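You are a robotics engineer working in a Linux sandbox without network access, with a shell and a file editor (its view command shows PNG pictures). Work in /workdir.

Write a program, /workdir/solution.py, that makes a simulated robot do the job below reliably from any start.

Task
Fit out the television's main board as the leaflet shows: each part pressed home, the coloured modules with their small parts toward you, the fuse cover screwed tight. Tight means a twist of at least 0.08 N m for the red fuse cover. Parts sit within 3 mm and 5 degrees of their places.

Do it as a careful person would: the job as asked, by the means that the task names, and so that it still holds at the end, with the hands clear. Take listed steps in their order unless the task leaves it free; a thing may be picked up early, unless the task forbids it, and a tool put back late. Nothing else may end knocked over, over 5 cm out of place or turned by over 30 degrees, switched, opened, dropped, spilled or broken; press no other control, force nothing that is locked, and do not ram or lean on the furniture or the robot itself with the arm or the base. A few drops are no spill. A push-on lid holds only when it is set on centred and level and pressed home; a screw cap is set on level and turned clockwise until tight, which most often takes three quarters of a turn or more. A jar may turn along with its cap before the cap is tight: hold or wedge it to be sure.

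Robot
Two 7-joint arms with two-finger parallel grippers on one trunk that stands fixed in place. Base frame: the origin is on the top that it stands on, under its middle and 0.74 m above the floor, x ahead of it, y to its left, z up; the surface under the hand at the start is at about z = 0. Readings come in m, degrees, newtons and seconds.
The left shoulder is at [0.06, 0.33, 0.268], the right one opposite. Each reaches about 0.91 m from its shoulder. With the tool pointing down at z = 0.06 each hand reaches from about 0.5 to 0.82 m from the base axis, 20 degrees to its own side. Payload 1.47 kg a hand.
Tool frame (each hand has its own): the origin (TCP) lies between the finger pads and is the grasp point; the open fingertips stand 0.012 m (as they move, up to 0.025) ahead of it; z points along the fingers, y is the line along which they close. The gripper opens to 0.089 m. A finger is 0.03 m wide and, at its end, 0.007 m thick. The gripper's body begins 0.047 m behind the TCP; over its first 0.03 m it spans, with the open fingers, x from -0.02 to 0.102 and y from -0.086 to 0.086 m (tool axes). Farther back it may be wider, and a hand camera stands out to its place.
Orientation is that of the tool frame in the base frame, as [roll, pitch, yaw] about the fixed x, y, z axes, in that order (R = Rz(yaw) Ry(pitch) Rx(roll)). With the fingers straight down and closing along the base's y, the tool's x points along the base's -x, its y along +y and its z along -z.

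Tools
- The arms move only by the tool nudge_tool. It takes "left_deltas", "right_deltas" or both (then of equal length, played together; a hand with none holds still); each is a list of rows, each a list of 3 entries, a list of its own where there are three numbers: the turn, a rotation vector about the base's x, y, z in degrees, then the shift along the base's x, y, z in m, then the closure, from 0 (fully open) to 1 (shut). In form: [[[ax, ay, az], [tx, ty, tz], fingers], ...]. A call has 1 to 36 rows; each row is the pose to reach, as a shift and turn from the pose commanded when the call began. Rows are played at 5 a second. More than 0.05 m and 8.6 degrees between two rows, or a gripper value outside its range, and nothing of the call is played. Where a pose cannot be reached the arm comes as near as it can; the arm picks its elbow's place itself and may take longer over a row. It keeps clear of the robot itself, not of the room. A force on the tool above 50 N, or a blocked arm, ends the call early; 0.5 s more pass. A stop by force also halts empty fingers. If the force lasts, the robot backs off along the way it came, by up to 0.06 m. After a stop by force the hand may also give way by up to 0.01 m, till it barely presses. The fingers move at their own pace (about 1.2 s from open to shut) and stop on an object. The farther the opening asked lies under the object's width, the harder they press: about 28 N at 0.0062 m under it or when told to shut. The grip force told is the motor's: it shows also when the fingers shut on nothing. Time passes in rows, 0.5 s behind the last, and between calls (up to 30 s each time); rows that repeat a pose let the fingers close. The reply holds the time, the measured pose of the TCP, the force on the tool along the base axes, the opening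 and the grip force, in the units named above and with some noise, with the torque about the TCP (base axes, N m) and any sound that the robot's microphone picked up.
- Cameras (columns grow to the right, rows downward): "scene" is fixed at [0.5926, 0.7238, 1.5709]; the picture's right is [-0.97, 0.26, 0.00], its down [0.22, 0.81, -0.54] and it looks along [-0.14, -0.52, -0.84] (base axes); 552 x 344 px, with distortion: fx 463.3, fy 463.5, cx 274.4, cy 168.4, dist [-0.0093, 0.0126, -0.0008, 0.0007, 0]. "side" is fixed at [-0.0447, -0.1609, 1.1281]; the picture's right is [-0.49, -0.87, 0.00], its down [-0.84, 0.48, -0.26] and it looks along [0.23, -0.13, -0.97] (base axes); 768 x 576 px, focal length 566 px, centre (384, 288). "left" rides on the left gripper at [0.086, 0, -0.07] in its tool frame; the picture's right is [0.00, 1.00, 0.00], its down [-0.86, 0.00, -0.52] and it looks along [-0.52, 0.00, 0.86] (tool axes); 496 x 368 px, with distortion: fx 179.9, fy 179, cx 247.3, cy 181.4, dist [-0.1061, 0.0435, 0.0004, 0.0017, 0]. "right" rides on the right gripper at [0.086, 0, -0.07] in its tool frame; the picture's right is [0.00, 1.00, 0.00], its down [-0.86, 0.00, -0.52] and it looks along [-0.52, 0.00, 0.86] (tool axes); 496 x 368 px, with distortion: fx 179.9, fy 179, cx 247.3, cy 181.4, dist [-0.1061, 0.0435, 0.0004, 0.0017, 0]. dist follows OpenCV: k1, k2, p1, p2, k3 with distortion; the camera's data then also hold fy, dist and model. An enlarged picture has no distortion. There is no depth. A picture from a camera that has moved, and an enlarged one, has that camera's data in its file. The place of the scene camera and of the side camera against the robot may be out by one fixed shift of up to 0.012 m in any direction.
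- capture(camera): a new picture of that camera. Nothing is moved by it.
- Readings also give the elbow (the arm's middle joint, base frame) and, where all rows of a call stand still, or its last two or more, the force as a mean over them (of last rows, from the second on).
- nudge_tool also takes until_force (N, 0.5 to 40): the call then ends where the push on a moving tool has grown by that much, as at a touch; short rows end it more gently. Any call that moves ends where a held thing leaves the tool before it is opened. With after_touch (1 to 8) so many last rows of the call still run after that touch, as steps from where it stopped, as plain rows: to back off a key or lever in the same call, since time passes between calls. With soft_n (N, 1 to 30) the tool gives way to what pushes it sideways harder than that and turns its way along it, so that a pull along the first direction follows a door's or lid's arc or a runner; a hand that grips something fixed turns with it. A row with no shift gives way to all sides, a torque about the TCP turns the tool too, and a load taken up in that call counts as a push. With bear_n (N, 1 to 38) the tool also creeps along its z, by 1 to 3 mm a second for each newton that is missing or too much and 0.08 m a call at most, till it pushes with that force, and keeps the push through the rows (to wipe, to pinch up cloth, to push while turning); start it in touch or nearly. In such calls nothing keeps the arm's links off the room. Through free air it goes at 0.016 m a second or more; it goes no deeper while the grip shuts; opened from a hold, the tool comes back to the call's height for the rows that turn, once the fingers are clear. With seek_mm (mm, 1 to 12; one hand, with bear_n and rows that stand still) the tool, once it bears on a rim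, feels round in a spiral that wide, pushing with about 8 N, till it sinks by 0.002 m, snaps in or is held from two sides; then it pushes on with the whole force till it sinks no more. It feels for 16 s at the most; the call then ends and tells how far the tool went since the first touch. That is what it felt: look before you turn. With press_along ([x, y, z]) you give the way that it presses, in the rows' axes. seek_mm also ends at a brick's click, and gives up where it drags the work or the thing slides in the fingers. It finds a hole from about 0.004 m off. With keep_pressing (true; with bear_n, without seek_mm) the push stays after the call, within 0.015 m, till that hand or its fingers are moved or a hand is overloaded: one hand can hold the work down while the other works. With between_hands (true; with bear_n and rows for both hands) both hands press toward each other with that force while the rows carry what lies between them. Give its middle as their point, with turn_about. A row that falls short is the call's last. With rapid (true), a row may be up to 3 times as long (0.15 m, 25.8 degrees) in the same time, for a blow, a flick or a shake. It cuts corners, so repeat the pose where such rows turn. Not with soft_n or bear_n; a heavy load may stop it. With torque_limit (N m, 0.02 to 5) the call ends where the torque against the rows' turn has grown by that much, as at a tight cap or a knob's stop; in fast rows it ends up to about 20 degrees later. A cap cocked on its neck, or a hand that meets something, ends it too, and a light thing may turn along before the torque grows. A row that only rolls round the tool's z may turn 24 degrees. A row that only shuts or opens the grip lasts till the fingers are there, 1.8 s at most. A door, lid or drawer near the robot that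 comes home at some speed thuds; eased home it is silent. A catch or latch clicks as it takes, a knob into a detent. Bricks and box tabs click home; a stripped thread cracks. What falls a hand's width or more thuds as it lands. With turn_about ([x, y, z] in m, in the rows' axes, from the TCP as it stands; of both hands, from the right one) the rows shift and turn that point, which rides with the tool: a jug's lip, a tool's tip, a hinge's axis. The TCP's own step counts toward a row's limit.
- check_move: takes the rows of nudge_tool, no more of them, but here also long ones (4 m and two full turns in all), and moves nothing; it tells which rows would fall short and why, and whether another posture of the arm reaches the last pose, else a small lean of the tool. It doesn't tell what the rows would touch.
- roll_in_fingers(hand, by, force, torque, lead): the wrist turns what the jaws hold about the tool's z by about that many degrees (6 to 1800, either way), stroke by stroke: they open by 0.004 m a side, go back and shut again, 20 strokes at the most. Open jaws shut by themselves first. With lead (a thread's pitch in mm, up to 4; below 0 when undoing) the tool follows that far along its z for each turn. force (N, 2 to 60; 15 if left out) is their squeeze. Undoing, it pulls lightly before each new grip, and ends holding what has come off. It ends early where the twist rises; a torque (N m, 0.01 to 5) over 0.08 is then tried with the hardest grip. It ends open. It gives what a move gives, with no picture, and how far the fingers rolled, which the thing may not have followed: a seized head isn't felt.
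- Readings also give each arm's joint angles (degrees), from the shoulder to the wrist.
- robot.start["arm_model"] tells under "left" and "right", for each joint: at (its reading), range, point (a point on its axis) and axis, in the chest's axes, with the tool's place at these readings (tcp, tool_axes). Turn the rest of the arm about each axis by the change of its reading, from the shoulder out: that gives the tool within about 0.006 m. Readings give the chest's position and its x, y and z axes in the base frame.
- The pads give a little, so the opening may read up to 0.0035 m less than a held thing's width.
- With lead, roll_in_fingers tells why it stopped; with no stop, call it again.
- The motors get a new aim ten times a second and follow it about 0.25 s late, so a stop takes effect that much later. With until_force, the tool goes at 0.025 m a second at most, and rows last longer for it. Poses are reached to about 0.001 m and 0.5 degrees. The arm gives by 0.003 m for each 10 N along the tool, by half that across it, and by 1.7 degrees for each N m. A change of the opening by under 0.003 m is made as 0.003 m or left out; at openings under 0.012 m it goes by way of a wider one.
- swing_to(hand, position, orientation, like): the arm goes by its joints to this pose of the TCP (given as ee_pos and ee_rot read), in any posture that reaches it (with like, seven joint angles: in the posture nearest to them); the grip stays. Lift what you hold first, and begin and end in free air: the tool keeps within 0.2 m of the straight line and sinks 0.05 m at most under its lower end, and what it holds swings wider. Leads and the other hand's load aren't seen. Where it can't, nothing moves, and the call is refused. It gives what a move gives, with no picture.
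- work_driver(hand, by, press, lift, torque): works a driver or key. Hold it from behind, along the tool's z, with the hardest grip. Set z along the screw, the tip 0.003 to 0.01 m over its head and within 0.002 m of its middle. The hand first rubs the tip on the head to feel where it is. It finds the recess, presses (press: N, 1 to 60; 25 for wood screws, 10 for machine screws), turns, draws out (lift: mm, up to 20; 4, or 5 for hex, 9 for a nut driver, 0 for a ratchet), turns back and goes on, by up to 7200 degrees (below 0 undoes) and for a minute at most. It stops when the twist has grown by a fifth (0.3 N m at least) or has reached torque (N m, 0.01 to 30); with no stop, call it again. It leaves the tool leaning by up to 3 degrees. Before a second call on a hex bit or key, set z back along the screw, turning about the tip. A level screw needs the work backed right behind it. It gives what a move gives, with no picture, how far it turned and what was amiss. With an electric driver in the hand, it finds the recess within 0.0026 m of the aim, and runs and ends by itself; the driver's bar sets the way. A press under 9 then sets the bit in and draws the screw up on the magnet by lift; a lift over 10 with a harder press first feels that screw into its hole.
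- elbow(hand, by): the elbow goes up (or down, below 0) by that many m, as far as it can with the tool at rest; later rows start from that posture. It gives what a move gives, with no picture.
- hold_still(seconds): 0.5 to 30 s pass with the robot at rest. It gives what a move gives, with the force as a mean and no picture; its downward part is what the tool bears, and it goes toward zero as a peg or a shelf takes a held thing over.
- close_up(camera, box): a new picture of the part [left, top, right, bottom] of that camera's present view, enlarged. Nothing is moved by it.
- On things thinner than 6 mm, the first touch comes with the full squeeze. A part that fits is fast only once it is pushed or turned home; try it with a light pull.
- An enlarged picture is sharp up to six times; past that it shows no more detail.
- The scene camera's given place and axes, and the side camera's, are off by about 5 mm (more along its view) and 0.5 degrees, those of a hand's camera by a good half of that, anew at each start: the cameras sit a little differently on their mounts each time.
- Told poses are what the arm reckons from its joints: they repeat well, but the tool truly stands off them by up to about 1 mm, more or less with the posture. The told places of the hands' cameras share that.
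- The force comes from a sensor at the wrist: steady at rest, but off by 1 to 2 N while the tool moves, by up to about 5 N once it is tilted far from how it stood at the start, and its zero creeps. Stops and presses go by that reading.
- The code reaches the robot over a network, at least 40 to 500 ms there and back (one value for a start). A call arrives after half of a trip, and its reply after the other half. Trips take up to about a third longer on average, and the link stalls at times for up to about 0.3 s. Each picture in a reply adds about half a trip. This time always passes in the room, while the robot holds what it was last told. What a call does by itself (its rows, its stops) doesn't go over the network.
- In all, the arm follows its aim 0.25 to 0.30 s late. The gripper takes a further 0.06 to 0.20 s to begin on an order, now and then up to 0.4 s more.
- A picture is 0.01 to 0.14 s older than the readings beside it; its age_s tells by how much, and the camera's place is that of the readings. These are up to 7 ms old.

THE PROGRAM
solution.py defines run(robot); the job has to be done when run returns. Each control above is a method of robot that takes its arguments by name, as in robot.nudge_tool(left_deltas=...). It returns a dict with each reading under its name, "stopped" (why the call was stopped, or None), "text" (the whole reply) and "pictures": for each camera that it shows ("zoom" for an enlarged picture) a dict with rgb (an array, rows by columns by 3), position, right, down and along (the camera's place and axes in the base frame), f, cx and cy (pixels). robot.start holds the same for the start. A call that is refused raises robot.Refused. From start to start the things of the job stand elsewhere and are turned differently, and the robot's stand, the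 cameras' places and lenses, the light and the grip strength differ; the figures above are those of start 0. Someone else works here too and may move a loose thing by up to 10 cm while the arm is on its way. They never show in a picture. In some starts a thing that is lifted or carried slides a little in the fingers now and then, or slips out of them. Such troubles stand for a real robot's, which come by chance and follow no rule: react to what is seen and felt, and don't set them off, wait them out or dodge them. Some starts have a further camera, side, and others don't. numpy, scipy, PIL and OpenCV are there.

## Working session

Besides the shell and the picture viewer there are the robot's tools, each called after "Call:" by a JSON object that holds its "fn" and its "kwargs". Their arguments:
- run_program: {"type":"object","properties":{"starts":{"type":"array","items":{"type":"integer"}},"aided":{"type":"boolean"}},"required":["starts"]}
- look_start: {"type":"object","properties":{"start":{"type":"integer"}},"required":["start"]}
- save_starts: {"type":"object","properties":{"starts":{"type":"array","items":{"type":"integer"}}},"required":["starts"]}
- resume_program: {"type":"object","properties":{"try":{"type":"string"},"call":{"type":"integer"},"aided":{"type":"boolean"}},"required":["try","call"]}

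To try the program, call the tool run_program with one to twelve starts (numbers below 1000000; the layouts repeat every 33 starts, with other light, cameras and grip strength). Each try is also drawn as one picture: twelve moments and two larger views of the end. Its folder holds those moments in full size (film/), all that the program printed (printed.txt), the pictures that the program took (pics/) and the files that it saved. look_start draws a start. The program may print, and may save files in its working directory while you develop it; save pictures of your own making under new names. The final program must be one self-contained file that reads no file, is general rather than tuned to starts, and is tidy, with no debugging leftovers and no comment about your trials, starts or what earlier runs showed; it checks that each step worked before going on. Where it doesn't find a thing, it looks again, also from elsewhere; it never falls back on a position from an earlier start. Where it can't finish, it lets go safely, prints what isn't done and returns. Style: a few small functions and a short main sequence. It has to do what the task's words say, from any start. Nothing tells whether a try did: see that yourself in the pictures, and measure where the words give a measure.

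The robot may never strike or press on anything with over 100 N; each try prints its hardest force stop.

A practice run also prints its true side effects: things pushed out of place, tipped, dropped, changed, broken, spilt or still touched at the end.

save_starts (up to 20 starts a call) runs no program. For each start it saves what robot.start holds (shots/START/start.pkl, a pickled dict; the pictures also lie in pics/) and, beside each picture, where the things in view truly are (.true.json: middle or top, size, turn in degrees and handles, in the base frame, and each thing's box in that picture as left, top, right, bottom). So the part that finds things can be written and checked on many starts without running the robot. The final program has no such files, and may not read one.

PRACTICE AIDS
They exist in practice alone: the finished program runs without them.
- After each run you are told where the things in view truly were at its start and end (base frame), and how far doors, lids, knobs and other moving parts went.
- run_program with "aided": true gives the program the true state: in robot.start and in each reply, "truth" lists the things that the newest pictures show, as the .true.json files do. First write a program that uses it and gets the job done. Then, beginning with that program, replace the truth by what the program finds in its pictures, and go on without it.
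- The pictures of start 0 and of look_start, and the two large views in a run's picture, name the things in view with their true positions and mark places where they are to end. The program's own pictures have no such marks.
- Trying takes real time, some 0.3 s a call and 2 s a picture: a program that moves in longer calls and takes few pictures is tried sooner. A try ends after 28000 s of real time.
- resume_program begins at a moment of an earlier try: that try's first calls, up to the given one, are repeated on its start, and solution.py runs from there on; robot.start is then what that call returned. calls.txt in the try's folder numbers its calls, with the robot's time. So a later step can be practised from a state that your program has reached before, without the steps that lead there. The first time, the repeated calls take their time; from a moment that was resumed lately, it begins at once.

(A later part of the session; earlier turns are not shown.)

```bash
cd /workdir; cat src/30_vision.py src/35_search.py
```

```text
# ---------------------------------------------------------------- pictures

def sample(image, pixels):
    return cv2.remap(image, pixels.astype(np.float32), None, cv2.INTER_LINEAR, borderMode=cv2.BORDER_REPLICATE)


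class View:
    """An enlarged (so undistorted) picture, the pose of its camera and the robot's limbs that may be in it."""

    def __init__(self, picture, mount, wood, limbs):
        axes = Rotation.from_matrix(np.column_stack([picture[k] for k in ("right", "down", "along")]))
        self.told = pose(picture["position"], axes.as_matrix())
        self.pose, self.wood, self.limbs = self.told @ mount, wood, limbs
        self.f, self.centre = picture["f"], np.array([picture["cx"], picture["cy"]])
        self.rgb = picture["rgb"].astype(np.float32)
        self.size = np.array(self.rgb.shape[1::-1])
        self.columns, self.rows = self.size // 2        # of the grid on which colours are judged
        self.grid = np.stack(np.meshgrid(np.arange(self.columns), np.arange(self.rows)), -1) * 2 + 0.5

    @property
    def eye(self):
        return self.pose[:3, 3]

    @cached_property
    def slopes(self):
        level = cv2.GaussianBlur(np.log(self.rgb + 25), (0, 0), 0.8)
        return [cv2.Scharr(level, -1, *order, scale=1 / 32) for order in ((1, 0), (0, 1))]

    @cached_property
    def tones(self):
        """Brightness, red against green and green against blue on the grid, as logarithms."""
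        return np.log(sample(self.rgb, self.grid).reshape(-1, 3) + 10) @ [[1 / 3, 1, 0], [1 / 3, -1, 1], [1 / 3, 0, -1]]

    @cached_property
    def likeness(self):
        """How well each colour suits each point of the grid: 0 for the best one, down to -4."""
        tones = (self.tones - self.wood).T.astype(np.float32, order="C")

        def chance(shade):
            off = sum(((tone - mean) / width) ** 2 for tone, mean, width in zip(tones, shade, shade[3:]))
            return (1 + off / 7) ** -5 / math.prod(shade[3:])

        chances = np.array([sum(map(chance, shades)) / len(shades) for shades in PALETTE.values()])
        return np.vstack([np.log(chances / chances.max(0) + 0.02), np.full_like(tones[0], -0.7)])

    def project(self, points):
        local = apply(inverse(self.pose), points)
        return local[..., :2] / np.maximum(local[..., 2:], 1e-6) * self.f + self.centre

    def rays(self):
        flat = (self.grid.reshape(-1, 2) - self.centre) / self.f
        return np.c_[flat, np.ones(len(flat))] @ self.pose[:3, :3].T

    def shows(self, points, border):
        pixels = self.project(points)
        return ((pixels > border) & (pixels < self.size - 1 - border)).all(-1)


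class Sight:
    """A view, the depth that the known bodies have in it and how well they explain its colours."""

    def __init__(self, view, bodies):
        self.view, self.rays = view, view.rays()
        self.depth, self.colour = np.full(len(self.rays), 10.0), np.full(len(self.rays), UNKNOWN)
        self.add(view.limbs + bodies)

    def add(self, bodies):
        depth, colour = cast(bodies, self.view.eye, self.rays)
        self.colour, self.depth = np.where(depth < self.depth, colour, self.colour), np.minimum(depth, self.depth)
        self.__dict__.pop("explained", None)

    @cached_property
    def explained(self):
        colours = self.colour.astype(np.uint8).reshape(self.view.rows, -1)
        borders = cv2.morphologyEx(colours, cv2.MORPH_GRADIENT, np.ones((3, 3), np.uint8)).ravel() > 0
        like = np.take_along_axis(self.view.likeness, self.colour[None], 0)[0]
        return np.where(borders | (self.colour == PAPER), np.maximum(like, -0.7), like)

    def spots(self, points):
        """The grid's index for points in the camera's axes (x, y, z first), and whether they are in plain view."""
        view, depth = self.view, np.maximum(points[2], 1e-3)
        column, row = (((points[k] / depth * view.f + view.centre[k] + 0.5) / 2).astype(np.int32) for k in (0, 1))
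        inside = (column > 1) & (column < view.columns - 2) & (row > 1) & (row < view.rows - 2)
        index = (row * view.columns + column) * inside
        return index, inside & (depth < self.depth[index] + 3 * MM)

    def sees(self, points):
        return self.spots(apply(inverse(self.view.pose), points).T)[1]

    def judge(self, skin, poses):
        """For each pose: how much better than the known bodies the skin explains the view, and its area in view."""
        local = (inverse(self.view.pose) @ poses)[:, :3].astype(np.float32)
        points = np.c_[skin.points, np.ones(len(skin.points))].T.astype(np.float32)
        index, seen = self.spots(local.transpose(1, 0, 2) @ points)
        to_eye = -unit(np.einsum("nij,ni->nj", local[:, :, :3], local[:, :, 3]))
        mirrors = (skin.colours == METAL) & (poses[:, 2, :3] @ skin.normals.T < 0.5)
        area = np.maximum(to_eye @ skin.normals.T, 0) * (seen & ~mirrors) * skin.area / MM ** 2
        return np.array([(area * (self.view.likeness[skin.colours, index] - self.explained[index])).sum(1), area.sum(1)])


class Edges:
    """A model's edge points that a sight shows, and the steps in the picture within so many mm across them."""

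    def __init__(self, sight, solids, T, reach, body=()):
        view = self.view = sight.view
        eye = apply(inverse(T), view.eye)
        point, inset, along, contour = (np.concatenate(a) for a in zip(*(solid.outline(eye) for solid in solids)))
        keep = np.flatnonzero(sight.sees(apply(T, point)))
        depth, _ = cast([([*solids, *body], np.eye(4))], eye, point[keep] - eye)
        keep = keep[(1 - depth) * np.linalg.norm(point[keep] - eye, axis=1) < 0.3 * MM]
        self.points, self.weight = (point + inset)[keep], np.where(contour[keep], 1.0, 0.5)
        if len(keep):
            self.width = max(2, round(reach * MM * view.f / np.linalg.norm(self.points - eye, axis=1).mean()))
            self.search(apply(T, self.points), along[keep] @ T[:3, :3].T)

    def search(self, points, along):
        self.pixels = self.view.project(points)
        tangent = unit(self.view.project(points + along * 0.1 * MM) - self.pixels)
        self.normal = tangent[:, ::-1] * [1, -1]
        offsets = np.arange(-self.width - 1, self.width + 2)
        lines = self.pixels[:, None] + offsets[:, None] * self.normal[:, None]
        du, dv = (sum(sample(image, lines + k * tangent[:, None]) for k in (-2, 0, 2)) / 3 for image in self.view.slopes)
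        across, lengthwise = (((du * way[:, :1, None] + dv * way[:, 1:, None]) ** 2).sum(2)
                              for way in (self.normal, tangent))
        step = np.sqrt(np.maximum(across - 3 * lengthwise, 0))
        before, here, after = step[:, :-2], step[:, 1:-1], step[:, 2:]
        peak = (here > before) & (here >= after)
        self.where = offsets[1:-1] + peak * 0.5 * (before - after) / np.minimum(before - 2 * here + after, -1e-9)
        self.strength = peak * here ** 2 / (here ** 2 + 0.03 ** 2)

    def pull(self, T, narrow):
        """The normal equations that draw the pose to the nearest steps, and how much of the edges has one."""
        view, world, sigma = self.view, apply(T, self.points), max(0.7, narrow * self.width)
        now = view.project(world)
        miss = self.where - ((now - self.pixels) * self.normal).sum(1, keepdims=True)
        share = self.strength * np.exp(-0.5 * (miss / sigma) ** 2)
        support = share.sum(1)
        miss = (share * miss).sum(1) / (support + 1e-9)
        trust = self.weight * support / (support + 0.15) / (2 * sigma) ** 2
        gradient = np.c_[self.normal * view.f, -(self.normal * (now - view.centre)).sum(1)] @ view.pose[:3, :3].T
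        gradient /= (world - view.eye) @ view.pose[:3, 2:3]
        jacobian = np.c_[gradient, np.cross(world - T[:3, 3], gradient)]
        return jacobian.T @ (jacobian * trust[:, None]), jacobian.T @ (miss * trust), self.weight @ share.max(1)


def edges_in(sights, *model):
    return [edges for sight in sights if len((edges := Edges(sight, *model)).points)]


def align(solids, T, sights, leeway, reaches=(3, 1.5, 0.8)):
    """Move a model onto the edges in the sights; returns its pose and the share of its edges that was found."""
    prior, stiffness = T, np.linalg.inv(leeway @ leeway.T)
    for reach in reaches:
        groups = edges_in(sights, solids, T, reach)
        if not groups:
            return T, 0.0
        for narrow in (0.6, 0.45, 0.35, 0.3, 0.3):
            matrix, pull, found = map(sum, zip(*(edges.pull(T, narrow) for edges in groups)))
            T = displaced(T, np.linalg.solve(matrix + stiffness, pull + stiffness @ step_between(T, prior)))
    return T, found / (sum(edges.weight.sum() for edges in groups) + 3)


def solve_mount(views, seen, board):
    """The camera's mount and the board's pose that best explain where each view has seen the board."""
    marks = lattice((-0.09, 0, 0.09), (-0.16, -0.05, 0.05, 0.16), (0.034,))
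    leeway = np.r_[spread(3, 0.3).diagonal(), spread([50, 50, 0.5], [0.05, 0.05, 5]).diagonal()]

    def bearings(camera, T):
        return unit(apply(inverse(camera) @ T, marks))

    def misses(x):
        mount, T = displaced(np.eye(4), x[:6]), displaced(board, x[6:])
        errors = [bearings(view.told @ mount, T) - bearings(view.pose, where) for view, where in zip(views, seen)]
        return np.r_[np.ravel(errors) / 0.003, x / leeway]

    x = least_squares(misses, np.zeros(12), x_scale=leeway).x
    return displaced(np.eye(4), x[:6]), displaced(board, x[6:])
# ---------------------------------------------------------------- finding things

RNG = np.random.default_rng(0)
WELL_SEEN, BARELY_SEEN = 0.52, 0.28       # shares of a model's edges that are found in pictures
UPRIGHT, LYING, UPSIDE_DOWN = [np.eye(4)], [turn(Y, 90), turn(Y, -90), turn(X, 90)], [turn(X, 180)]
ANY_REST = UPRIGHT + LYING + UPSIDE_DOWN
QUARTER_TURNS = [pose(axes=axes) for axes in Rotation.create_group("O").as_matrix().round()]
BENCH_SKIN, BOARD_SKIN, LEAFLET_SKIN = Skin(FRAME + TRAYS, 1500), Skin(BOARD, 9000), Skin(LEAFLET, 600)


def judge(skin, poses, sights):
    return sum(sight.judge(skin, poses) for sight in sights)


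def climb(skin, poses, sights, leeway, keeps=(32, 20, 14, 10, 8, 8, 6, 6)):
    """Shake the best of the poses, ever more gently, toward the colours in the sights; the best come first."""
    gains = np.concatenate([judge(skin, poses[k:k + 400], sights)[0] for k in range(0, len(poses), 400)])
    for stage, keep in enumerate(keeps):
        trials = np.repeat(poses[np.argsort(-gains)[:keep]], 14, axis=0)
        steps = RNG.normal(size=(len(trials), 6)) @ leeway.T * 0.78 ** stage
        steps[::14] = 0
        turns = Rotation.from_rotvec(steps[:, 3:]).as_matrix()
        arms = trials[:, :3, :3] @ skin.points.mean(0)
        trials[:, :3, 3] += steps[:, :3] + arms - np.einsum("nij,nj->ni", turns, arms)
        trials[:, :3, :3] = turns @ trials[:, :3, :3]
        gains = judge(skin, trials, sights)[0].reshape(-1, 14)
        poses, gains = trials[gains.argmax(1) + np.arange(0, len(trials), 14)], gains.max(1)
    return poses[np.argsort(-gains)]


def resting(kind, feet, rests, step=15):
    """The poses in which a part rests over points of the floor, at every so many degrees of heading."""
    ways = [pose(((kind.middle - kind.corners) @ rest[2, :3]).max() * Z) @ turn(Z, yaw) @ rest @ pose(-kind.middle)
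            for rest in rests for yaw in range(0, 360, step)]
    return np.concatenate([pose(foot) @ np.array(ways) for foot in feet])


def floor_under(bodies, points):
    """The points dropped onto the bodies, and the colour that each lands on."""
    eye = np.array([0.3, -0.1, 100.0])
    rays = points * [1, 1, 0] - eye
    depth, colour = cast(bodies, eye, rays)
    return eye + rays * np.minimum(depth, 2)[:, None], colour


def hot_spots(kind, floor, sight, count):
    """The points of the floor over which the sight shows most of the part's colours."""
    size, heights = np.sqrt(kind.bulk) * MM, np.array([kind.half[0], *kind.half[2] * np.array([1, 1.8])])
    view, probes = sight.view, (floor + heights[:, None, None] * Z).reshape(-1, 3)
    colours = [colour for colour in PALETTE if np.mean(kind.skin.colours == colour) > 0.2]
    width = max(2, round(0.35 * size * view.f / np.median(sight.depth)))
    gain = cv2.blur((view.likeness[colours].max(0) - sight.explained).reshape(view.rows, -1), (width, width))
    index, seen = sight.spots(apply(inverse(view.pose), probes).T)
    found, heat = [], (seen * gain.ravel()[index]).reshape(3, -1).max(0)
    while len(found) < count and heat.max(initial=0) > 0.5:
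        found.append(floor[heat.argmax()])
        heat[np.linalg.norm(floor - found[-1], axis=1) < 30 * MM] = 0
    return found


def pick_out(kinds, floor, sight, rests, visited):
    """The plainest sign of a part of these kinds over the floor's points, away from the visited places; or None."""
    best, found = 40, None
    for place in visited:
        floor = floor[np.linalg.norm(floor[:, :2] - place[:2], axis=1) > 15 * MM]
    for kind in kinds:
        for foot in hot_spots(kind, floor, sight, 2):
            T = climb(kind.skin, resting(kind, [foot], rests), [sight], spread([6, 6, 1], [0, 0, 12]))[0]
            gain, area = sight.judge(kind.skin, T[None])[:, 0]
            if gain - 0.8 * area > best and all(np.linalg.norm(apply(T, kind.middle) - place) > 15 * MM for place in visited):
                best, found = gain - 0.8 * area, Part(kind, T)
    return found


def twins(kind, T):
    """The distinct poses in which the part would fill about the same space."""
    found = []
    for twist in sorted(QUARTER_TURNS, key=lambda twist: -twist.trace()):
        same = any(np.allclose(other[:3, 2], twist[:3, 2]) if kind.round else
                   np.isclose(other @ kind.spins, twist).all((1, 2)).any() for other in found)
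        if not same and np.abs(np.abs(twist[:3, :3]) @ kind.half - kind.half).max() < 2.5 * MM:
            found.append(twist)
    return [T @ pose(kind.middle) @ twist @ pose(-kind.middle) for twist in found]


def merit(kind, T, support, sights):
    """How well a pose fits: by the share of its edges that was found, by its colours and by its marks."""
    gain, area = judge(kind.skin, T[None], sights)[:, 0]
    marks = edges_in(sights, kind.marks, T, 1.0, kind.solids) if kind.marks else []
    shown = sum(edges.pull(T, 0.6)[2] - 0.3 * edges.weight.sum() for edges in marks)
    return (4 * support + gain / (0.5 * area + 0.5 * len(sights) * kind.bulk)
            + 2 * shown / (sum(edges.weight.sum() for edges in marks) + 8))


def colours_agree(kind, T, sights):
    gain, area = judge(kind.skin, T[None], sights)[:, 0]
    return gain >= 0.3 * area - 100


def unspun(kind, T, like):
    """The pose, with a round part turned about its axis so that its y lies as in the other pose."""
    x = unit(np.cross(like[:3, 1], T[:3, 2]))
    return pose(T[:3, 3], np.column_stack([x, np.cross(T[:3, 2], x), T[:3, 2]])) if kind.round else T


def pinpoint(kind, guesses, sights, tumbled=False):
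    """The pose of a part in close sights, from guesses at it, and the share of its edges that was found."""
    if tumbled:
        middle = apply(guesses[0], kind.middle)
        guesses = np.array([pose(middle, axes) @ pose(-kind.middle) for axes in Rotation.random(600, RNG).as_matrix()])
    leeway = spread(6, 15) if tumbled else spread([6, 6, 3], [4, 4, 12])
    poses = climb(kind.skin, guesses, sights, leeway, keeps=(60, 40, 24, 16, 12, 10, 8, 8, 6))

    def best_of(starts):
        fits = [align(kind.solids, T, sights, spread(4, 8)) for T in starts]
        return max(fits, key=lambda fit: merit(kind, *fit, sights))

    T, support = best_of(twins(kind, best_of([*poses[:4], guesses[0]])[0]))
    if kind is FUSE and T[2, 2] < 0:
        T = T @ pose(2 * kind.middle) @ turn(X, 180)
    level = np.cross(T[:3, 2], Z if abs(T[2, 2]) < 0.95 else X)
    return unspun(kind, T, pose(axes=np.column_stack([X, level, Z]))), support


def recognise(kinds, guess, feet, sights):
    """The part, of one of the kinds, that close sights show where the guess is or over the feet; or None."""
    starts = {kind: np.concatenate([guess.pose[None], resting(kind, feet, ANY_REST)]) for kind in kinds}
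    gains = {kind: judge(kind.skin, climb(kind.skin, poses, sights, spread([6, 6, 3], [4, 4, 12])), sights)[0].max()
             for kind, poses in starts.items()}
    most, fits = max(*gains.values(), 1), []

    def score(fit):
        return merit(*fit, sights) + 3 * judge(fit[0].skin, fit[1][None], sights)[0, 0] / most

    for tumbled in (False, True):
        fits += [(kind, *pinpoint(kind, starts[kind], sights, tumbled))
                 for kind in sorted(kinds, key=gains.get)[-3:] if gains[kind] > 0.5 * most]
        if not fits:
            return None
        kind, T, support = max(fits, key=score)
        if support > WELL_SEEN:
            break
    gain, area = judge(kind.skin, T[None], sights)[:, 0]
    plain = gain > max(0.8 * area, 1.5 * len(sights) * kind.bulk) and support + 0.1 * min(3, gain / area) > WELL_SEEN
    return Part(kind, T) if plain and apply(T, kind.corners)[:, 2].min() > -4 * MM else None


def find_board(sights):
    """The board with its trays, anywhere before the robot."""
    headings = np.array([turn(Z, yaw) for yaw in range(-24, 25, 8)])
    poses = np.concatenate([pose(at) @ headings for at in lattice(np.arange(0.15, 0.6, 0.025), np.arange(-0.6, 0.5, 0.025))])
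    T = climb(BENCH_SKIN, poses, sights, spread([10, 10, 0], [0, 0, 3]), keeps=(8, 6, 4, 3, 2, 2, 2, 2, 1))[0]
    return align(BOARD + TRAYS, T, sights, spread([8, 8, 0], [0, 0, 2]), (8, 4))


def find_leaflet(board, sights):
    """The leaflet behind the board, in its own leaning frame."""
    places = lattice(np.arange(0.1, 0.35, 0.03), np.arange(-0.3, 0.31, 0.03))
    T = climb(LEAFLET_SKIN, np.array([board @ pose(at) @ LEAFLET_LEAN for at in places]), sights,
              spread([10, 10, 0], [0, 0, 3]), keeps=(8, 6, 4, 3, 2, 2))[0]
    return max((align(LEAFLET, pose(back * board[:3, 0]) @ T, sights, spread([20, 20, 0], [0, 0, 5]), (20, 10, 5, 3))
                for back in np.arange(-0.12, 0.121, 0.02)), key=lambda fit: fit[1])
```

```bash
cd /workdir; cat src/40_motion.py src/50_cell.py src/55_survey.py
```

```text
# ---------------------------------------------------------------- moving an arm

class Setback(Exception):
    """A step didn't go as planned."""


class NoWay(Setback):
    """No clear way was found for an arm."""


class Arm:
    def __init__(self, robot, side):
        self.robot, self.side = robot, side
        self.mount = np.eye(4)      # the camera's true pose from its told one
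        self.wood = np.zeros(3)     # the tone of the bench in that camera
        self.closure, self.snapped = 0.0, False
        self.part = self.grasp = None
        self.barred = []            # tool poses that the robot wouldn't go to
        self.read(robot.start)

    def read(self, reply):
        def reading(name):
            return np.array(reply[f"{self.side}_{name}"], float)

        self.tcp = pose(reading("ee_pos"), Rotation.from_euler("xyz", reading("ee_rot"), degrees=True).as_matrix())
        self.joints = reading("joint angles") * SENSE[self.side]
        self.force, self.opening = reading("contact_force"), float(reading("opening"))
        self.stopped = reply.get("stopped")
        self.snapped |= any(line.startswith("heard") and "snap" in line for line in reply.get("text", "").split("\n"))
        return reply

    def call(self, control, **arguments):
        self.stopped = None
        try:
            reply = self.read(getattr(self.robot, control)(**arguments))
        except self.robot.Refused as refusal:
            raise Setback(f"{control} was refused: {refusal}") from None
        if self.part and self.opening < 0.4 * self.grasp.width:
            lost, self.part = self.part, None
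            raise Setback(f"the {lost.kind.name} slipped out of the fingers")
        return reply

    def hand(self):
        """The balls of the gripper and of what it holds."""
        if not self.part:
            return hand_balls(self.opening)
        return hand_balls(self.opening, apply(inverse(self.grasp.tool), self.part.kind.skin.points[::5]))

    def play(self, steps, **options):
        rows = [[np.degrees(step[3:]).tolist(), step[:3].tolist(), self.closure] for step in steps]
        self.call("nudge_tool", **{f"{self.side}_deltas": rows}, **options)

    def shift(self, by):
        """Move by so much and come to rest, so that the force reads true."""
        self.play([np.r_[by, 0, 0, 0]] * 3)

    def slide(self, goal, pace=25 * MM, **options):
        """Go straight to the goal, so far a row."""
        step = step_between(self.tcp, goal)
        count = int(np.clip(np.ceil(max(np.linalg.norm(step[:3]) / pace, np.degrees(np.linalg.norm(step[3:])) / 6)), 1, 35))
        self.play([step * min(1, row / count) for row in range(1, count + 2)], **options)

    def feel_way(self, goal, force=8):
        """Go to the goal through what should be free air."""
        self.slide(goal, until_force=force)
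        if self.stopped:
            raise Setback(f"the {self.side} hand met something: {self.stopped}")
        if np.linalg.norm(self.tcp[:3, 3] - goal[:3, 3]) > 4 * MM:
            self.barred.append(goal)
            raise Setback(f"the {self.side} hand fell short")

    def shuns(self, T):
        steps = (step_between(T, other) for other in self.barred)
        return any(np.linalg.norm(step[:2]) < 25 * MM and np.linalg.norm(step[3:]) < 0.4 for step in steps)

    def set_opening(self, opening):
        self.closure = float(np.clip(1 - opening / WIDEST, 0, 1))
        self.play([np.zeros(6)])

    def swing(self, joints):
        """One straight move of the joints; it fails unless the whole arm arrives."""
        goal = tool_pose(self.side, joints)
        self.call("swing_to", hand=self.side, position=goal[:3, 3].tolist(), like=(joints * SENSE[self.side]).tolist(),
                  orientation=Rotation.from_matrix(goal[:3, :3]).as_euler("xyz", degrees=True).tolist())
        misses = np.linalg.norm(np.subtract(*arm_balls(self.side, np.array([joints, self.joints]), BODY_BALLS)), axis=1)
        if self.stopped or misses[-1] > 12 * MM or misses.max() > 45 * MM:
            raise Setback(f"the {self.side} arm didn't arrive: {self.stopped}")

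    def hops(self, goal, least):
        """Split a straight move of the joints till the tool keeps close to a straight line in each piece."""
        for count in range(least, 8):
            line = np.linspace(self.joints, goal, 8 * count + 1)
            path = (links(self.side, line)[:, 7] @ TOOL)[:, :3, 3]
            chords = np.concatenate([np.linspace(a, b, 9)[:-1] for a, b in zip(path[::8], path[8::8])])
            if np.linalg.norm(path[:-1] - chords, axis=1).max() < 0.1 and (chords - path[:-1])[:, 2].max() < 0.035:
                break
        return line[8::8]

    def picture(self, points=None):
        """An enlarged picture that takes in the points, or the whole view."""
        lens = self.robot.start["pictures"][self.side]
        size = np.array(lens["rgb"].shape[1::-1])
        low, high = np.zeros(2), size
        if points is not None:
            local = apply(inverse(self.tcp @ CAMERA @ self.mount), points)
            flat = np.clip(local[:, :2] / np.maximum(local[:, 2:], 0.01), -1.4, 1.4)
            bulge = np.polyval([*lens["dist"][1::-1], 1], (flat ** 2).sum(1, keepdims=True))
            pixels = flat * bulge * lens["f"] + [lens["cx"], lens["cy"]]
            low = np.clip(pixels.min(0), 0, size - 20)
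            high = np.clip(pixels.max(0), low + 20, size)
        return self.robot.close_up(camera=self.side, box=np.round([*low, *high]).astype(int).tolist())["pictures"]["zoom"]
# ---------------------------------------------------------------- the work cell

CRUISE = 95 * MM        # between jobs the hands and their loads keep above this
ATTITUDES = np.array([turn(Z, yaw) @ DOWN @ turn(Y, lean) for lean in (0, 18, -18, 36, -36) for yaw in range(0, 360, 30)])
VIEW_CHANGES = sorted(itertools.product((0, 25, -25, 50, -50, 90, -90, 180), (1, 0.6, 0.2), (0, 0.06, 0.14)),
                      key=lambda change: abs(change[0]) / 60 + 2 * (1 - change[1]) + 6 * change[2])


def backed_off(T, height):
    """The tool raised by that much on the line along which its open fingers pass a part."""
    way, raised = Z - T[..., 2:3, 1] * T[..., :3, 1], T.copy()
    raised[..., :3, 3] += way * height / way[..., 2:]
    return raised


def aloft(T, hand):
    """The tool raised until all of the hand is at cruising height."""
    return backed_off(T, max(0, CRUISE + SAFE + 3 * MM - (apply(T, hand[:, :3])[:, 2] - hand[:, 3]).min()))


class Cell:
    """The two arms and what is known of the things round them."""

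    def __init__(self, robot):
        self.arms = [Arm(robot, side) for side in SHOULDER]
        self.board = self.leaflet = None
        self.parts, self.mistakes = [], []
        self.busy = self.arms[0]        # the arm that was last at work

    def other(self, arm):
        return self.arms[arm is self.arms[0]]

    def loose(self, kind=None):
        return [part for part in self.parts if not part.home and kind in (None, part.kind)]

    def fixtures(self):
        if self.leaflet is None:
            return [(STAND, np.eye(4)), ([block(WOOD, 4000, 4000, (-40, 0))], np.eye(4))]
        return [(STAND, np.eye(4)), (TABLE + SURROUNDS + TRAYS + NESTS + BOARD, self.board), (LEAFLET, self.leaflet)]

    def bodies(self, *but):
        return self.fixtures() + [(part.kind.solids, part.pose) for part in self.parts if part not in but]

    def hulls(self, but=None):
        return [([part.kind.hull], part.pose) for part in self.parts if part is not but]

    def obstacles(self, arm, bodies, other_at=PARKED):
        hand = OPEN_HAND[OPEN_HAND[:, 3] > 0]
        radii = np.r_[LINK_BALLS[:, 3], hand[:, 3]] + ARMS_APART
        balls = np.c_[arm_balls(self.other(arm).side, other_at[None], hand)[0], radii]
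        return Obstacles(self.fixtures() + bodies, np.vstack([MAST, balls]))

    def airspace(self, arm, other_at=PARKED):
        return self.obstacles(arm, [([block(UNKNOWN, 4000, 4000, (0, CRUISE / MM))], np.eye(4))], other_at)

    def rise(self, arm, **options):
        goal = aloft(arm.tcp, arm.hand())
        if goal[2, 3] > arm.tcp[2, 3] + 6 * MM:
            arm.slide(goal, **options)
            if arm.stopped:
                raise Setback(f"the {arm.side} hand is caught: {arm.stopped}")

    def park(self, arm):
        if stride(arm.joints, PARKED) > 0.03:
            self.travel(arm, PARKED)

    def travel(self, arm, goal):
        """Swing the arm to the goal posture along a clear way, with the other arm out of it."""
        self.rise(arm)
        if goal is not PARKED:
            self.park(self.other(arm))
            self.busy = arm
        if stride(arm.joints, goal) < 5 * MM:
            return
        airspace, trouble = self.airspace(arm, self.other(arm).joints), "no clear way"
        for attempt in range(6):
            way, held = find_way(arm.side, arm.joints, goal, arm.hand(), airspace, RNG, attempt > 1), arm.part
            try:
                for corner in way or []:
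                    for hop in arm.hops(corner, least=1 + attempt % 3):
                        arm.swing(hop)
                if way:
                    return
            except Setback as setback:
                if arm.stopped or arm.part is not held:
                    raise
                trouble = setback
        arm.barred.append(tool_pose(arm.side, goal))
        raise NoWay(f"the {arm.side} arm can't get there: {trouble}")

    def view(self, arm, points=None):
        robot = [body for each in self.arms for body in limbs(each.side, each.joints, each.tcp, each.opening)]
        return View(arm.picture(points), arm.mount, arm.wood, robot)

    def viewpoints(self, arm, target, eye):
        """The (cost, posture) options from which the arm's camera, at eye, has the target in clear view."""
        airspace = self.airspace(arm)
        poses = ATTITUDES[angle((ATTITUDES @ CAMERA)[:, :3, :3] @ unit(Z - 0.3 * Y), unit(target - eye)) < 17]
        poses[:, :3, 3] = eye - poses[:, :3, :3] @ CAMERA[:3, 3]
        for T in poses[(airspace.hand_gaps(poses, OPEN_HAND) > SAFE) & (poses[:, 0, 3] > 0.03)]:
            option = not arm.shuns(T) and reachable(arm.side, [T], OPEN_HAND, airspace, arm.joints)
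            if option and option[0] - 0.5 * stride(arm.joints, option[1]) < 0.7:
                yield option[0] + angle(T[:3, 2], -Z) / 200, option[1]

    def face(self, target, heading, slant, distance, arms=None, but=None):
        """Bring a camera to look down at the target from about that compass heading and slant; returns its arm."""
        arms = arms or sorted(self.arms, key=lambda arm: np.linalg.norm(SHOULDER[arm.side] - target)
                              - min(0.15, stride(arm.joints, PARKED)))
        bodies = self.bodies(but)
        for swerve, share, farther in VIEW_CHANGES:
            eye = target + (distance + farther) * (turn(Z, heading + swerve) @ turn(Y, slant * share))[:3, 2]
            if eye[0] > -0.02 and cast(bodies, eye, (target - eye)[None])[0][0] > 0.97:
                for arm in arms:
                    if options := list(itertools.islice(self.viewpoints(arm, target, eye), 5)):
                        with suppress(NoWay):
                            self.travel(arm, min(options, key=lambda option: option[0])[1])
                            arm.set_opening(WIDEST)
                            return arm
        return None
# ---------------------------------------------------------------- looking round

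def locate_bench(cell):
    """Find the board and the leaflet from high above; while the board doesn't show, look from other sides too."""
    sights = []
    for swivel in (0, 25, -25):
        for arm in cell.arms:
            cell.travel(arm, PARKED + swivel * np.eye(7)[0])
            view = cell.view(arm)
            rays = view.rays()
            x, y, _ = (view.eye - rays * view.eye[2] / np.minimum(rays[:, 2:], -1e-6)).T
            view.wood = arm.wood = np.median(view.tones[(x > 0.1) & (x < 0.55) & (np.abs(y) < 0.55)], axis=0)
            sights.append(Sight(view, cell.fixtures()))
        board, support = find_board(sights)
        if support > 0.25:
            break
    else:
        raise Setback("the board isn't to be seen")
    for sight in sights:
        sight.add([(SURROUNDS + TRAYS + BOARD, board)])
    cell.board, cell.leaflet = board, find_leaflet(board, sights)[0]


def calibrate(cell, arm):
    """Look at the board from four sides to learn how the arm's camera sits, and just where the board is."""
    corners = apply(cell.board, lattice((-0.115, 0, 0.115), (-0.185, 0, 0.185), (0.03,)))
    views = [cell.view(arm, corners) for heading in range(0, 360, 90) if cell.face(corners[4], heading, 18, 0.25, [arm])]
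    if len(views) < 3:
        raise Setback(f"the {arm.side} camera can't get round the board")
    for shift, reaches in ((4, (3, 1.5, 0.8)), (1.5, (1.5, 0.8)), (1, (1, 0.8))):
        seen = []
        for view in views:
            view.pose = view.told @ arm.mount
            sights, T = [Sight(view, [(TABLE, cell.board)])], cell.board
            if shift > 2:
                T = climb(BOARD_SKIN, T[None], sights, spread([3, 3, 2], 0.3), keeps=(1, 2, 2, 2, 2, 1))[0]
            seen.append(align(BOARD, T, sights, spread(shift, 0.5), reaches)[0])
        arm.mount, cell.board = solve_mount(views, seen, cell.board)


def floor_points(cell):
    """Points on all that a part could lie on within the arms' reach."""
    bodies = [(STAND, np.eye(4)), (TABLE + SURROUNDS + TRAYS + FRAME, cell.board), (LEAFLET, cell.leaflet),
              *((part.kind.solids, part.pose) for part in cell.parts if part.home)]
    points, colour = floor_under(bodies, lattice(np.arange(-30, 850, 6), np.arange(-1100, 1100, 6)) * MM)
    reach = np.hypot(points[:, 0] - 0.06, np.abs(points[:, 1]) - 0.33)
    return points[~np.isin(colour, (-1, UNKNOWN, PAPER)) & (reach < 0.8)]


def missing(cell):
    kinds = [kind for kind, _ in STEPS]
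    for part in cell.parts:
        kinds.remove(part.kind)
    return kinds


def take_stock(cell, view, floor, kinds, rests):
    """Note which loose parts of these kinds a view shows over the floor's points; returns which points it shows."""
    sight = Sight(view, cell.bodies(*cell.loose()))
    known = [part for part in cell.loose() if view.shows(part.middle, 30) and sight.sees(part.middle) and part.kind in kinds]
    cell.parts = [part for part in cell.parts if part not in known]
    sight.add([(part.kind.solids, part.pose) for part in cell.loose()])
    shown = view.shows(floor, 30) & sight.sees(floor + 12 * MM * Z)
    while found := pick_out([kind for kind in missing(cell) if kind in kinds], floor[shown], sight, rests, known, cell.mistakes):
        cell.parts += found
    return shown


def look_closer(cell, target, heading, slant, radius):
    arm = cell.face(target + 25 * MM * Z, heading, slant, 0.27)
    return arm and cell.view(arm, around(target, radius))


def survey(cell, needed, hint):
    """Look for the parts whose places aren't known: in their racks, near the hint and then all over the bench."""
    for kinds, nests in RACKS:
        feet = apply(cell.board, np.array(nests) * MM)
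        if set(kinds) & set(missing(cell)):
            if view := look_closer(cell, feet.mean(0), 160, 25, np.ptp(feet, axis=0).max() / 2 + 50 * MM):
                take_stock(cell, view, feet, kinds, UPRIGHT)
    floor = floor_points(cell)
    offsets = np.linalg.norm(floor[::37, None, :2] - floor[:, :2], axis=2)
    doubt = sum(weight * np.exp(-(np.linalg.norm((floor - centre)[:, :2], axis=1) / width) ** 2)
                for weight, centre, width in ((1, cell.board[:3, 3], 0.6), (20, hint, 0.15)))
    for looks in range(45):
        if looks and not missing(cell) or looks >= 20 and cell.loose(needed):
            break
        best = ((offsets < 0.13) @ doubt).argmax()
        doubt[offsets[best] < 0.1] *= 0.4
        if view := look_closer(cell, floor[::37][best], RNG.uniform(0, 360), 12, 0.15):
            doubt[take_stock(cell, view, floor, dict(STEPS), ANY_REST)] *= 0.05


def telling_headings(part):
    """The two sides from which a part shows which way round it is."""
    axis = part.pose[:3, 0 if abs(part.pose[2, 2]) > 0.7 else 2]
    heading = np.degrees(np.arctan2(axis[1], axis[0]))
    return heading + 12, heading + 168


def inspect(cell, part):
    """Look at a part closely from two sides, and settle its pose."""
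    kind, first, sights, headings = part.kind, part.pose, [], []
    for _ in range(2):
        fresh = [heading for heading in telling_headings(part)
                 if all(abs((heading - used + 180) % 360 - 180) > 50 for used in headings)]
        for heading in fresh:
            if arm := cell.face(part.middle, heading, 34, 0.21, but=part):
                sights.append(Sight(cell.view(arm, around(part.middle, kind.radius + 22 * MM)), cell.bodies(part)))
        if fresh and sights:
            headings += fresh
            feet = floor_under([(TABLE + TRAYS + FRAME, cell.board)], part.middle[None])[0]
            guesses = np.concatenate([part.pose[None], resting(kind, feet, ANY_REST)])
            part.pose, support = pinpoint(kind, guesses, sights)
            if support < WELL_SEEN:
                part.pose, support = max((part.pose, support), pinpoint(kind, guesses, sights, tumbled=True),
                                         key=lambda fit: merit(kind, *fit, sights))
            sunk = apply(part.pose, kind.corners)[:, 2].min() < -4 * MM
            if support < FAIRLY_SEEN or sunk or not colours_agree(kind, part.pose, sights):
                break
    else:
        if sights:
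            cell.parts = [other for other in cell.parts if other is part or other.home or not other.overlaps(part)]
            return
    cell.mistakes.append(Part(kind, first))
    raise Setback(f"there is no {kind.name} where one seemed to be")
```

```bash
cd /workdir; cat src/60_plan.py src/70_handle.py
```

```text
# ---------------------------------------------------------------- planning how to move a part

PAD = 30 * MM
STEEPEST = 76           # degrees that the tool may lean as it takes or leaves a part on the bench
ASIDE = 3               # in place of a number of stopovers: the part is only to be got out into the open
STOPOVER_RESTS = UPRIGHT + LYING[:2]
COLUMN = np.array([0, 6, 12, 20, 30, 42, 56, 75]) * MM
BARE_BENCH = Obstacles([([block(WOOD, 4000, 4000, (-40, 0))], np.eye(4))], [])


def lean_of(T):
    return angle(T[..., :3, 2], -Z)


def contact_patch(corners):
    """A part's width along y, and a grid over what flat fingers touch on both of those sides."""
    sides = [corners[sign * corners[:, 1] > (sign * corners[:, 1]).max() - 0.6 * MM] for sign in (1, -1)]
    low, high = np.max([side.min(0) for side in sides], 0), np.min([side.max(0) for side in sides], 0)
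    xs, zs = (np.linspace(low[k], high[k], 2 + int((high[k] - low[k]) / (2 * MM))) for k in (0, 2))
    return round(np.ptp(corners[:, 1]), 4), lattice(xs, [(low[1] + high[1]) / 2], zs)


def grips(kind):
    """Firm ways to take a part: the tool's pose in its frame, the width held, a cost and a number for the direction."""
    frames = [*(kind.spins[:6] if kind.round else (np.eye(4), turn(Z, 90))), turn(X, 90)]
    for direction, (frame, lean, flip) in enumerate(itertools.product(frames, range(0, 360, 15), (0, 180))):
        width, patch = contact_patch(kind.corners @ frame[:3, :3])
        axes = (frame @ turn(Y, lean) @ turn(Z, flip))[:3, :3]
        points = apply(frame, patch) @ axes
        for aside, depth, _ in lattice((0, 6, -6), (9, 12, 15, 19, 24)) * MM:
            x, tip = points[:, 0].mean() + aside, points[:, 2].min() + depth
            held = points[(np.abs(points[:, 0] - x) < PAD / 2) & (points[:, 2] < tip)]
            firm = np.sqrt(held.var(0).sum()) if len(held) else 0
            if firm > 2 * MM and depth < np.ptp(points[:, 2]) + 9 * MM:
                cost = 3 * MM / firm + 12 * np.linalg.norm(held.mean(0) - kind.middle @ axes) + 20 * abs(aside)
                yield pose(axes @ [x, points[0, 1], tip - tip_ahead(width)], axes), width, cost, direction


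def pinches(kind, T):
    """Makeshift ways to take a part where it lies, from any heading, given as for grips."""
    for direction, (yaw, lean, _) in enumerate(lattice(range(0, 360, 10), range(-60, 61, 15))):
        axes = T[:3, :3].T @ (turn(Z, yaw) @ DOWN @ turn(Y, lean))[:3, :3]
        width, middle = np.ceil(np.ptp(kind.corners @ axes[:, 1]) / (2 * MM)) * 2 * MM, kind.middle @ axes
        for aside, beyond, _ in lattice((0, 6, -6, 12, -12), (8, 3, -2)) * MM:
            cost = 10 * (width - 2 * kind.half.min()) + 30 * abs(aside) + 40 * (8 * MM - beyond)
            if width < WIDEST - 14 * MM:
                yield pose(axes @ (middle + [aside, 0, beyond - tip_ahead(width)]), axes), width, cost, direction


def squeeze(obstacles, poses, widths, least=2 * MM):
    """How tight it is to come down to each tool pose and shut there (inf if too tight), and the opening to come with."""
    costs, openings = np.full(len(poses), np.inf), np.zeros(len(poses))
    for width in np.unique(widths):
        some = np.flatnonzero((widths == width) & (lean_of(poses) < STEEPEST) & (np.abs(poses[:, 2, 1]) < 0.6))
        gaps = obstacles.hand_gaps(poses[some], hand_balls(width))
        for play, extra in ((1.5 * MM + least, 0.4), (7 * MM, 0)):
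            for height in COLUMN:
                some, gaps = some[gaps > least], gaps[gaps > least]
                gaps = np.minimum(gaps, obstacles.hand_gaps(backed_off(poses[some], height), hand_balls(width + 2 * play)))
            cost = np.where(gaps > least, extra + 80 * np.maximum(0, 5 * MM - gaps), np.inf)
            better = cost < costs[some]
            costs[some[better]], openings[some[better]] = cost[better], width + 2 * play
    return costs, openings


@dataclass
class Grasp:
    tool: np.ndarray    # the tool's pose in the part's frame
    width: float


@dataclass
class Stance:
    cost: float
    joints: np.ndarray  # the posture at cruising height
    opening: float
    pose: np.ndarray    # of the part


@dataclass
class Move:
    arm: Arm
    grasp: Grasp
    take: Stance
    put: Stance
    stopovers: int      # how often the part has still to be taken anew


@cache
def grip_table(kind):
    """The grips' columns, and how tight each is with the part in each of the rests on a bare bench."""
    tools, widths, costs, directions = map(np.array, zip(*grips(kind)))
    rests = [T @ tools for T in resting(kind, [0 * Z], STOPOVER_RESTS, 360)]
    tight = [np.where(np.abs(T[:, 2, 1]) < 0.3, squeeze(BARE_BENCH, T, widths)[0] + (lean_of(T) / 110) ** 2, np.inf)
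             for T in rests]
    return tools, widths, costs, directions, np.array(tight)


def open_spots(cell, part, seat, whim):
    """A few places on the bench with room all round, near the part's way to its seat."""
    places = apply(cell.board, lattice(np.arange(-330, 380, 20), np.arange(-520, 480, 20)) * MM) * [1, 1, 0]
    things = Obstacles([(STAND, np.eye(4)), (SURROUNDS + TRAYS + FRAME, cell.board), (LEAFLET, cell.leaflet),
                        *cell.hulls(but=part)], MAST)
    room = things.gaps(places[:, None] + 5 * MM * Z, np.array([part.kind.radius + 15 * MM]))
    costs = (12 * (FAR - room) + 10 * (room < 0) + 2 * np.maximum(0, 0.15 - places[:, 0]) + 0.3 * whim * RNG.random(len(room))
             + 0.6 * sum(np.linalg.norm(places - end, axis=1) for end in (part.middle, seat[:3, 3])))
    for _ in range(14):
        spot = places[costs.argmin()]
        costs[np.linalg.norm(places - spot, axis=1) < 70 * MM] = np.inf
        yield spot


class Planner:
    """Finds how to bring a part to its seat, by way of other rests on the bench where one grasp won't do.

    With some whim it strays from the best choices, so that a second attempt differs from the first.
    """

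    def __init__(self, cell, part, seat, whim):
        kind = self.kind = part.kind
        self.arms, self.start, self.whim, self.seats = cell.arms, part.pose, whim, seat @ kind.spins
        self.obstacles = {arm: cell.obstacles(arm, cell.hulls(but=part)) for arm in cell.arms}
        self.things = Obstacles(cell.fixtures() + cell.hulls(but=part), MAST)
        tools, widths, costs, directions, tight = grip_table(kind)
        upright, seated = lean_of(tools) < kind.lean, costs + np.inf
        seated[upright] = (lean_of(tools[upright]) / 22) ** 2 + np.min(
            [squeeze(self.things, seat @ tools[upright], widths[upright])[0] for seat in self.seats[:2]], 0)
        costs = costs + whim * RNG.random(len(costs))
        self.grips = [(tools, widths, costs + extra, directions) for extra in (seated, tight[0], tight.min(0))]
        spots = list(open_spots(cell, part, seat, whim))
        self.stops = resting(kind, spots, STOPOVER_RESTS, 30)
        self.asides = resting(kind, spots, [pose(axes=part.pose[:3, :3])], 30)
        self.onward = cache(lambda stop, stopovers: self.move(self.stops[stop], stopovers, enough=1))

    def stance(self, arm, T, grasp, tight, opening, near):
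        """How the arm comes down to the part's pose T from the posture near; None if it can't."""
        hand = hand_balls(opening, apply(inverse(grasp.tool), self.kind.corners[::3]))
        top = aloft(T @ grasp.tool, hand)
        gap = self.obstacles[arm].hand_gaps([top], hand)[0]
        if gap > 4 * MM and not arm.shuns(top) and not arm.shuns(T @ grasp.tool):
            reach = reachable(arm.side, [top, T @ grasp.tool], hand_balls(opening), self.obstacles[arm], near)
            return reach and Stance(tight + reach[0] + 150 * max(0, SAFE - gap), reach[1], opening, T)

    def delivery(self, arm, grasp, near, stopovers):
        """The best stance to end a carry with, or None."""
        goals = (self.seats, self.stops, self.stops, self.asides)[stopovers]
        tools = goals @ grasp.tool
        fit = np.flatnonzero((np.abs(tools[:, 2, 1]) < 0.3) & ((goals[:, 2, 2] > 0.9) | (stopovers > 1)))
        tight, openings = squeeze(self.things, tools[fit], np.full(len(fit), grasp.width), leeway_for(stopovers))
        tight += 0.6 * fit / len(goals) * (stopovers > 0)
        stances = []
        for k in np.argsort(tight)[:min(60, np.isfinite(tight).sum())]:
            stance = self.stance(arm, goals[fit[k]], grasp, tight[k], openings[k], near)
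            if stance and (stopovers != 2 or self.onward(fit[k], 1)):
                stances.append((stance, fit[k]))
            if len(stances) >= (12, 10, 2, 6)[stopovers]:
                break
        stances.sort(key=lambda option: option[0].cost)
        return next((stance for stance, stop in stances if stopovers != 1 or self.onward(stop, 0)), None)

    def move(self, start, stopovers, enough):
        """The best move from the pose start after which the part has to be taken anew so many times, or None."""
        table = self.grips[stopovers] if stopovers < ASIDE else [np.array(c) for c in zip(*pinches(self.kind, start))]
        tools, widths, costs, directions = (column[np.isfinite(table[2])] for column in table)
        poses = start @ tools
        tight, openings = squeeze(self.things, poses, widths, leeway_for(stopovers))
        costs = costs + tight + (lean_of(poses) / 70) ** 2 + 2 * poses[:, 2, 1] ** 2
        order = np.argsort(costs + self.whim * RNG.random(len(costs)))[:np.isfinite(tight).sum()]
        order = order[np.sort(np.unique(directions[order], return_index=True)[1])]
        takes = []
        for k, arm in itertools.product(order, self.arms):
            grasp = Grasp(tools[k], widths[k])
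            if len(takes) < 8 and (take := self.stance(arm, start, grasp, costs[k], openings[k], arm.joints)):
                takes.append((take, arm, grasp))
        moves = (Move(arm, grasp, take, put, stopovers) for take, arm, grasp in sorted(takes, key=lambda take: take[0].cost)
                 if (put := self.delivery(arm, grasp, take.joints, stopovers)))
        return min(itertools.islice(moves, enough), key=lambda move: move.take.cost + move.put.cost, default=None)

    def first_move(self, options=(0, 1, 2, ASIDE)):
        return next(filter(None, (self.move(self.start, option, (4, 2, 1, 2)[option]) for option in options)), None)

    def move_on(self, arm, options=(0, 1, 2, ASIDE)):
        """Where the arm should bring the part that it holds already."""
        for stopovers in options:
            if stopovers or lean_of(arm.grasp.tool) < self.kind.lean + 8:
                if put := self.delivery(arm, arm.grasp, arm.joints, stopovers):
                    return Move(arm, arm.grasp, None, put, stopovers)
        return None


def leeway_for(stopovers):
    return (0.7 if stopovers == ASIDE else 2) * MM
# ---------------------------------------------------------------- carrying a part

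GIVE = 0.3 * MM         # how far the arm gives for each newton


def raised(T, height):
    return pose(height * Z) @ T


def sight_of(cell, arm, part):
    return Sight(cell.view(arm, around(part.middle, part.kind.radius + 18 * MM)), cell.bodies(part))


def take(cell, part, move):
    """Go to the part, make sure that it is still there, and grip it."""
    arm, kind, grasp = move.arm, part.kind, move.grasp
    cell.travel(arm, move.take.joints)
    arm.set_opening(WIDEST)
    sights = [sight_of(cell, arm, part)]
    fingers = apply(part.pose @ grasp.tool, finger_balls(WIDEST)[:, :3])
    height = apply(part.pose, kind.corners)[:, 2].max() - fingers[:, 2].min() + 15 * MM
    arm.set_opening(move.take.opening)
    arm.feel_way(backed_off(part.pose @ grasp.tool, height))
    sights.append(sight_of(cell, arm, part))
    T, support = align(kind.solids, part.pose, sights, spread([2, 2, 1], [1.5, 1.5, 3]), (2.5, 1.2, 0.8))
    if support < BARELY_SEEN or not colours_agree(kind, T, sights[1:]):
        raise Setback(f"the {kind.name} isn't where it was")
    part.pose = unspun(kind, T, part.pose)
    arm.feel_way(part.pose @ grasp.tool)
    tool = centred(inverse(part.pose) @ arm.tcp, grasp.tool)
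    arm.set_opening(0)
    firm = -4.5 * MM < arm.opening - grasp.width < 1.5 * MM
    if not firm and not (move.stopovers == ASIDE and arm.opening > kind.half.min()):
        arm.set_opening(move.take.opening)
        raise Setback(f"the fingers didn't close well on the {kind.name}")
    arm.part, arm.grasp = part, Grasp(tool, grasp.width if firm else arm.opening)


def centred(tool, planned):
    """The grasp once the fingers have squared the part up between them."""
    step = step_between(planned, tool)
    closing = planned[:3, 1]
    return displaced(planned, np.r_[step[:3] - closing * (step[:3] @ closing), closing * (step[3:] @ closing)])


def lift(cell, arm):
    """Raise the part to cruising height, after drawing it out from under the board's edge if need be."""
    hand, eaves = arm.hand(), Obstacles([(FRAME[:1], cell.board), (STAND, np.eye(4))], MAST)

    def room(T):
        return eaves.hand_gaps([raised(T, height) for height in COLUMN[1:]], hand).min()

    if room(arm.tcp) < 1 * MM:
        shifts = [pose(20 * MM * turn(Z, heading)[:3, 0] + 1 * MM * Z) for heading in range(0, 360, 30)]
        arm.feel_way(max((shift @ arm.tcp for shift in shifts), key=room), force=12)
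    cell.rise(arm, until_force=25)


def check_hold(cell, arm):
    """See how the part sits in the fingers, since it may have slid."""
    part, kind, axes = arm.part, arm.part.kind, arm.tcp[:3, :3]
    part.pose = expected = arm.tcp @ inverse(arm.grasp.tool)
    sights, pivot = [sight_of(cell, arm, part)], arm.tcp[:3, 3] + 15 * MM * axes[:, 2] - expected[:3, 3]
    fits = [align(kind.solids, expected, sights, spread([0.6, 0.4, 0.6], [0.4, 1.5, 0.4], axes, pivot), (1.5, 0.8, 0.5))]
    slid = climb(kind.skin, expected[None], sights, spread([4, 0, 4], [0, 8, 0], axes), keeps=(1, 6, 6, 5, 4, 4, 3))
    fits += [align(kind.solids, T, sights, spread([3, 0.4, 3], [0.4, 6, 0.4], axes, pivot), (3, 1.5, 0.8, 0.5))
             for T in (expected, *slid[:2])]

    def score(fit):
        slide = np.linalg.norm(apply(fit[0], kind.corners) - apply(expected, kind.corners), axis=1).mean()
        return fit[1] + 0.06 * (fit is fits[0]) - 0.01 * slide / MM

    part.pose = unspun(kind, max(fits, key=score)[0], expected)
    arm.grasp = Grasp(inverse(part.pose) @ arm.tcp, arm.grasp.width)


def touch_down(arm, floor, pace):
    """Go down till something is felt, to the height floor at most; returns the force as it read before."""
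    rest = arm.force
    arm.slide(raised(arm.tcp, floor - arm.tcp[2, 3]), pace, until_force=2.5)
    arm.shift(0 * Z)
    return rest


def let_go(cell, arm, opening, rest):
    """Take the push off, open the fingers and lift the hand away."""
    arm.shift(Z * max(0, arm.force[2] - rest[2] - 1) * GIVE)
    part, arm.part = arm.part, None
    part.pose = arm.tcp @ inverse(arm.grasp.tool)
    arm.set_opening(opening)
    cell.rise(arm)


def set_down(cell, arm, put):
    """Carry the part to a place on the bench and leave it there."""
    cell.travel(arm, put.joints)
    check_hold(cell, arm)
    tool = put.pose @ arm.grasp.tool
    arm.feel_way(aloft(tool, arm.hand()))
    arm.feel_way(raised(tool, 5 * MM))
    let_go(cell, arm, put.opening, touch_down(arm, tool[2, 3] - 7 * MM, 1 * MM))
```

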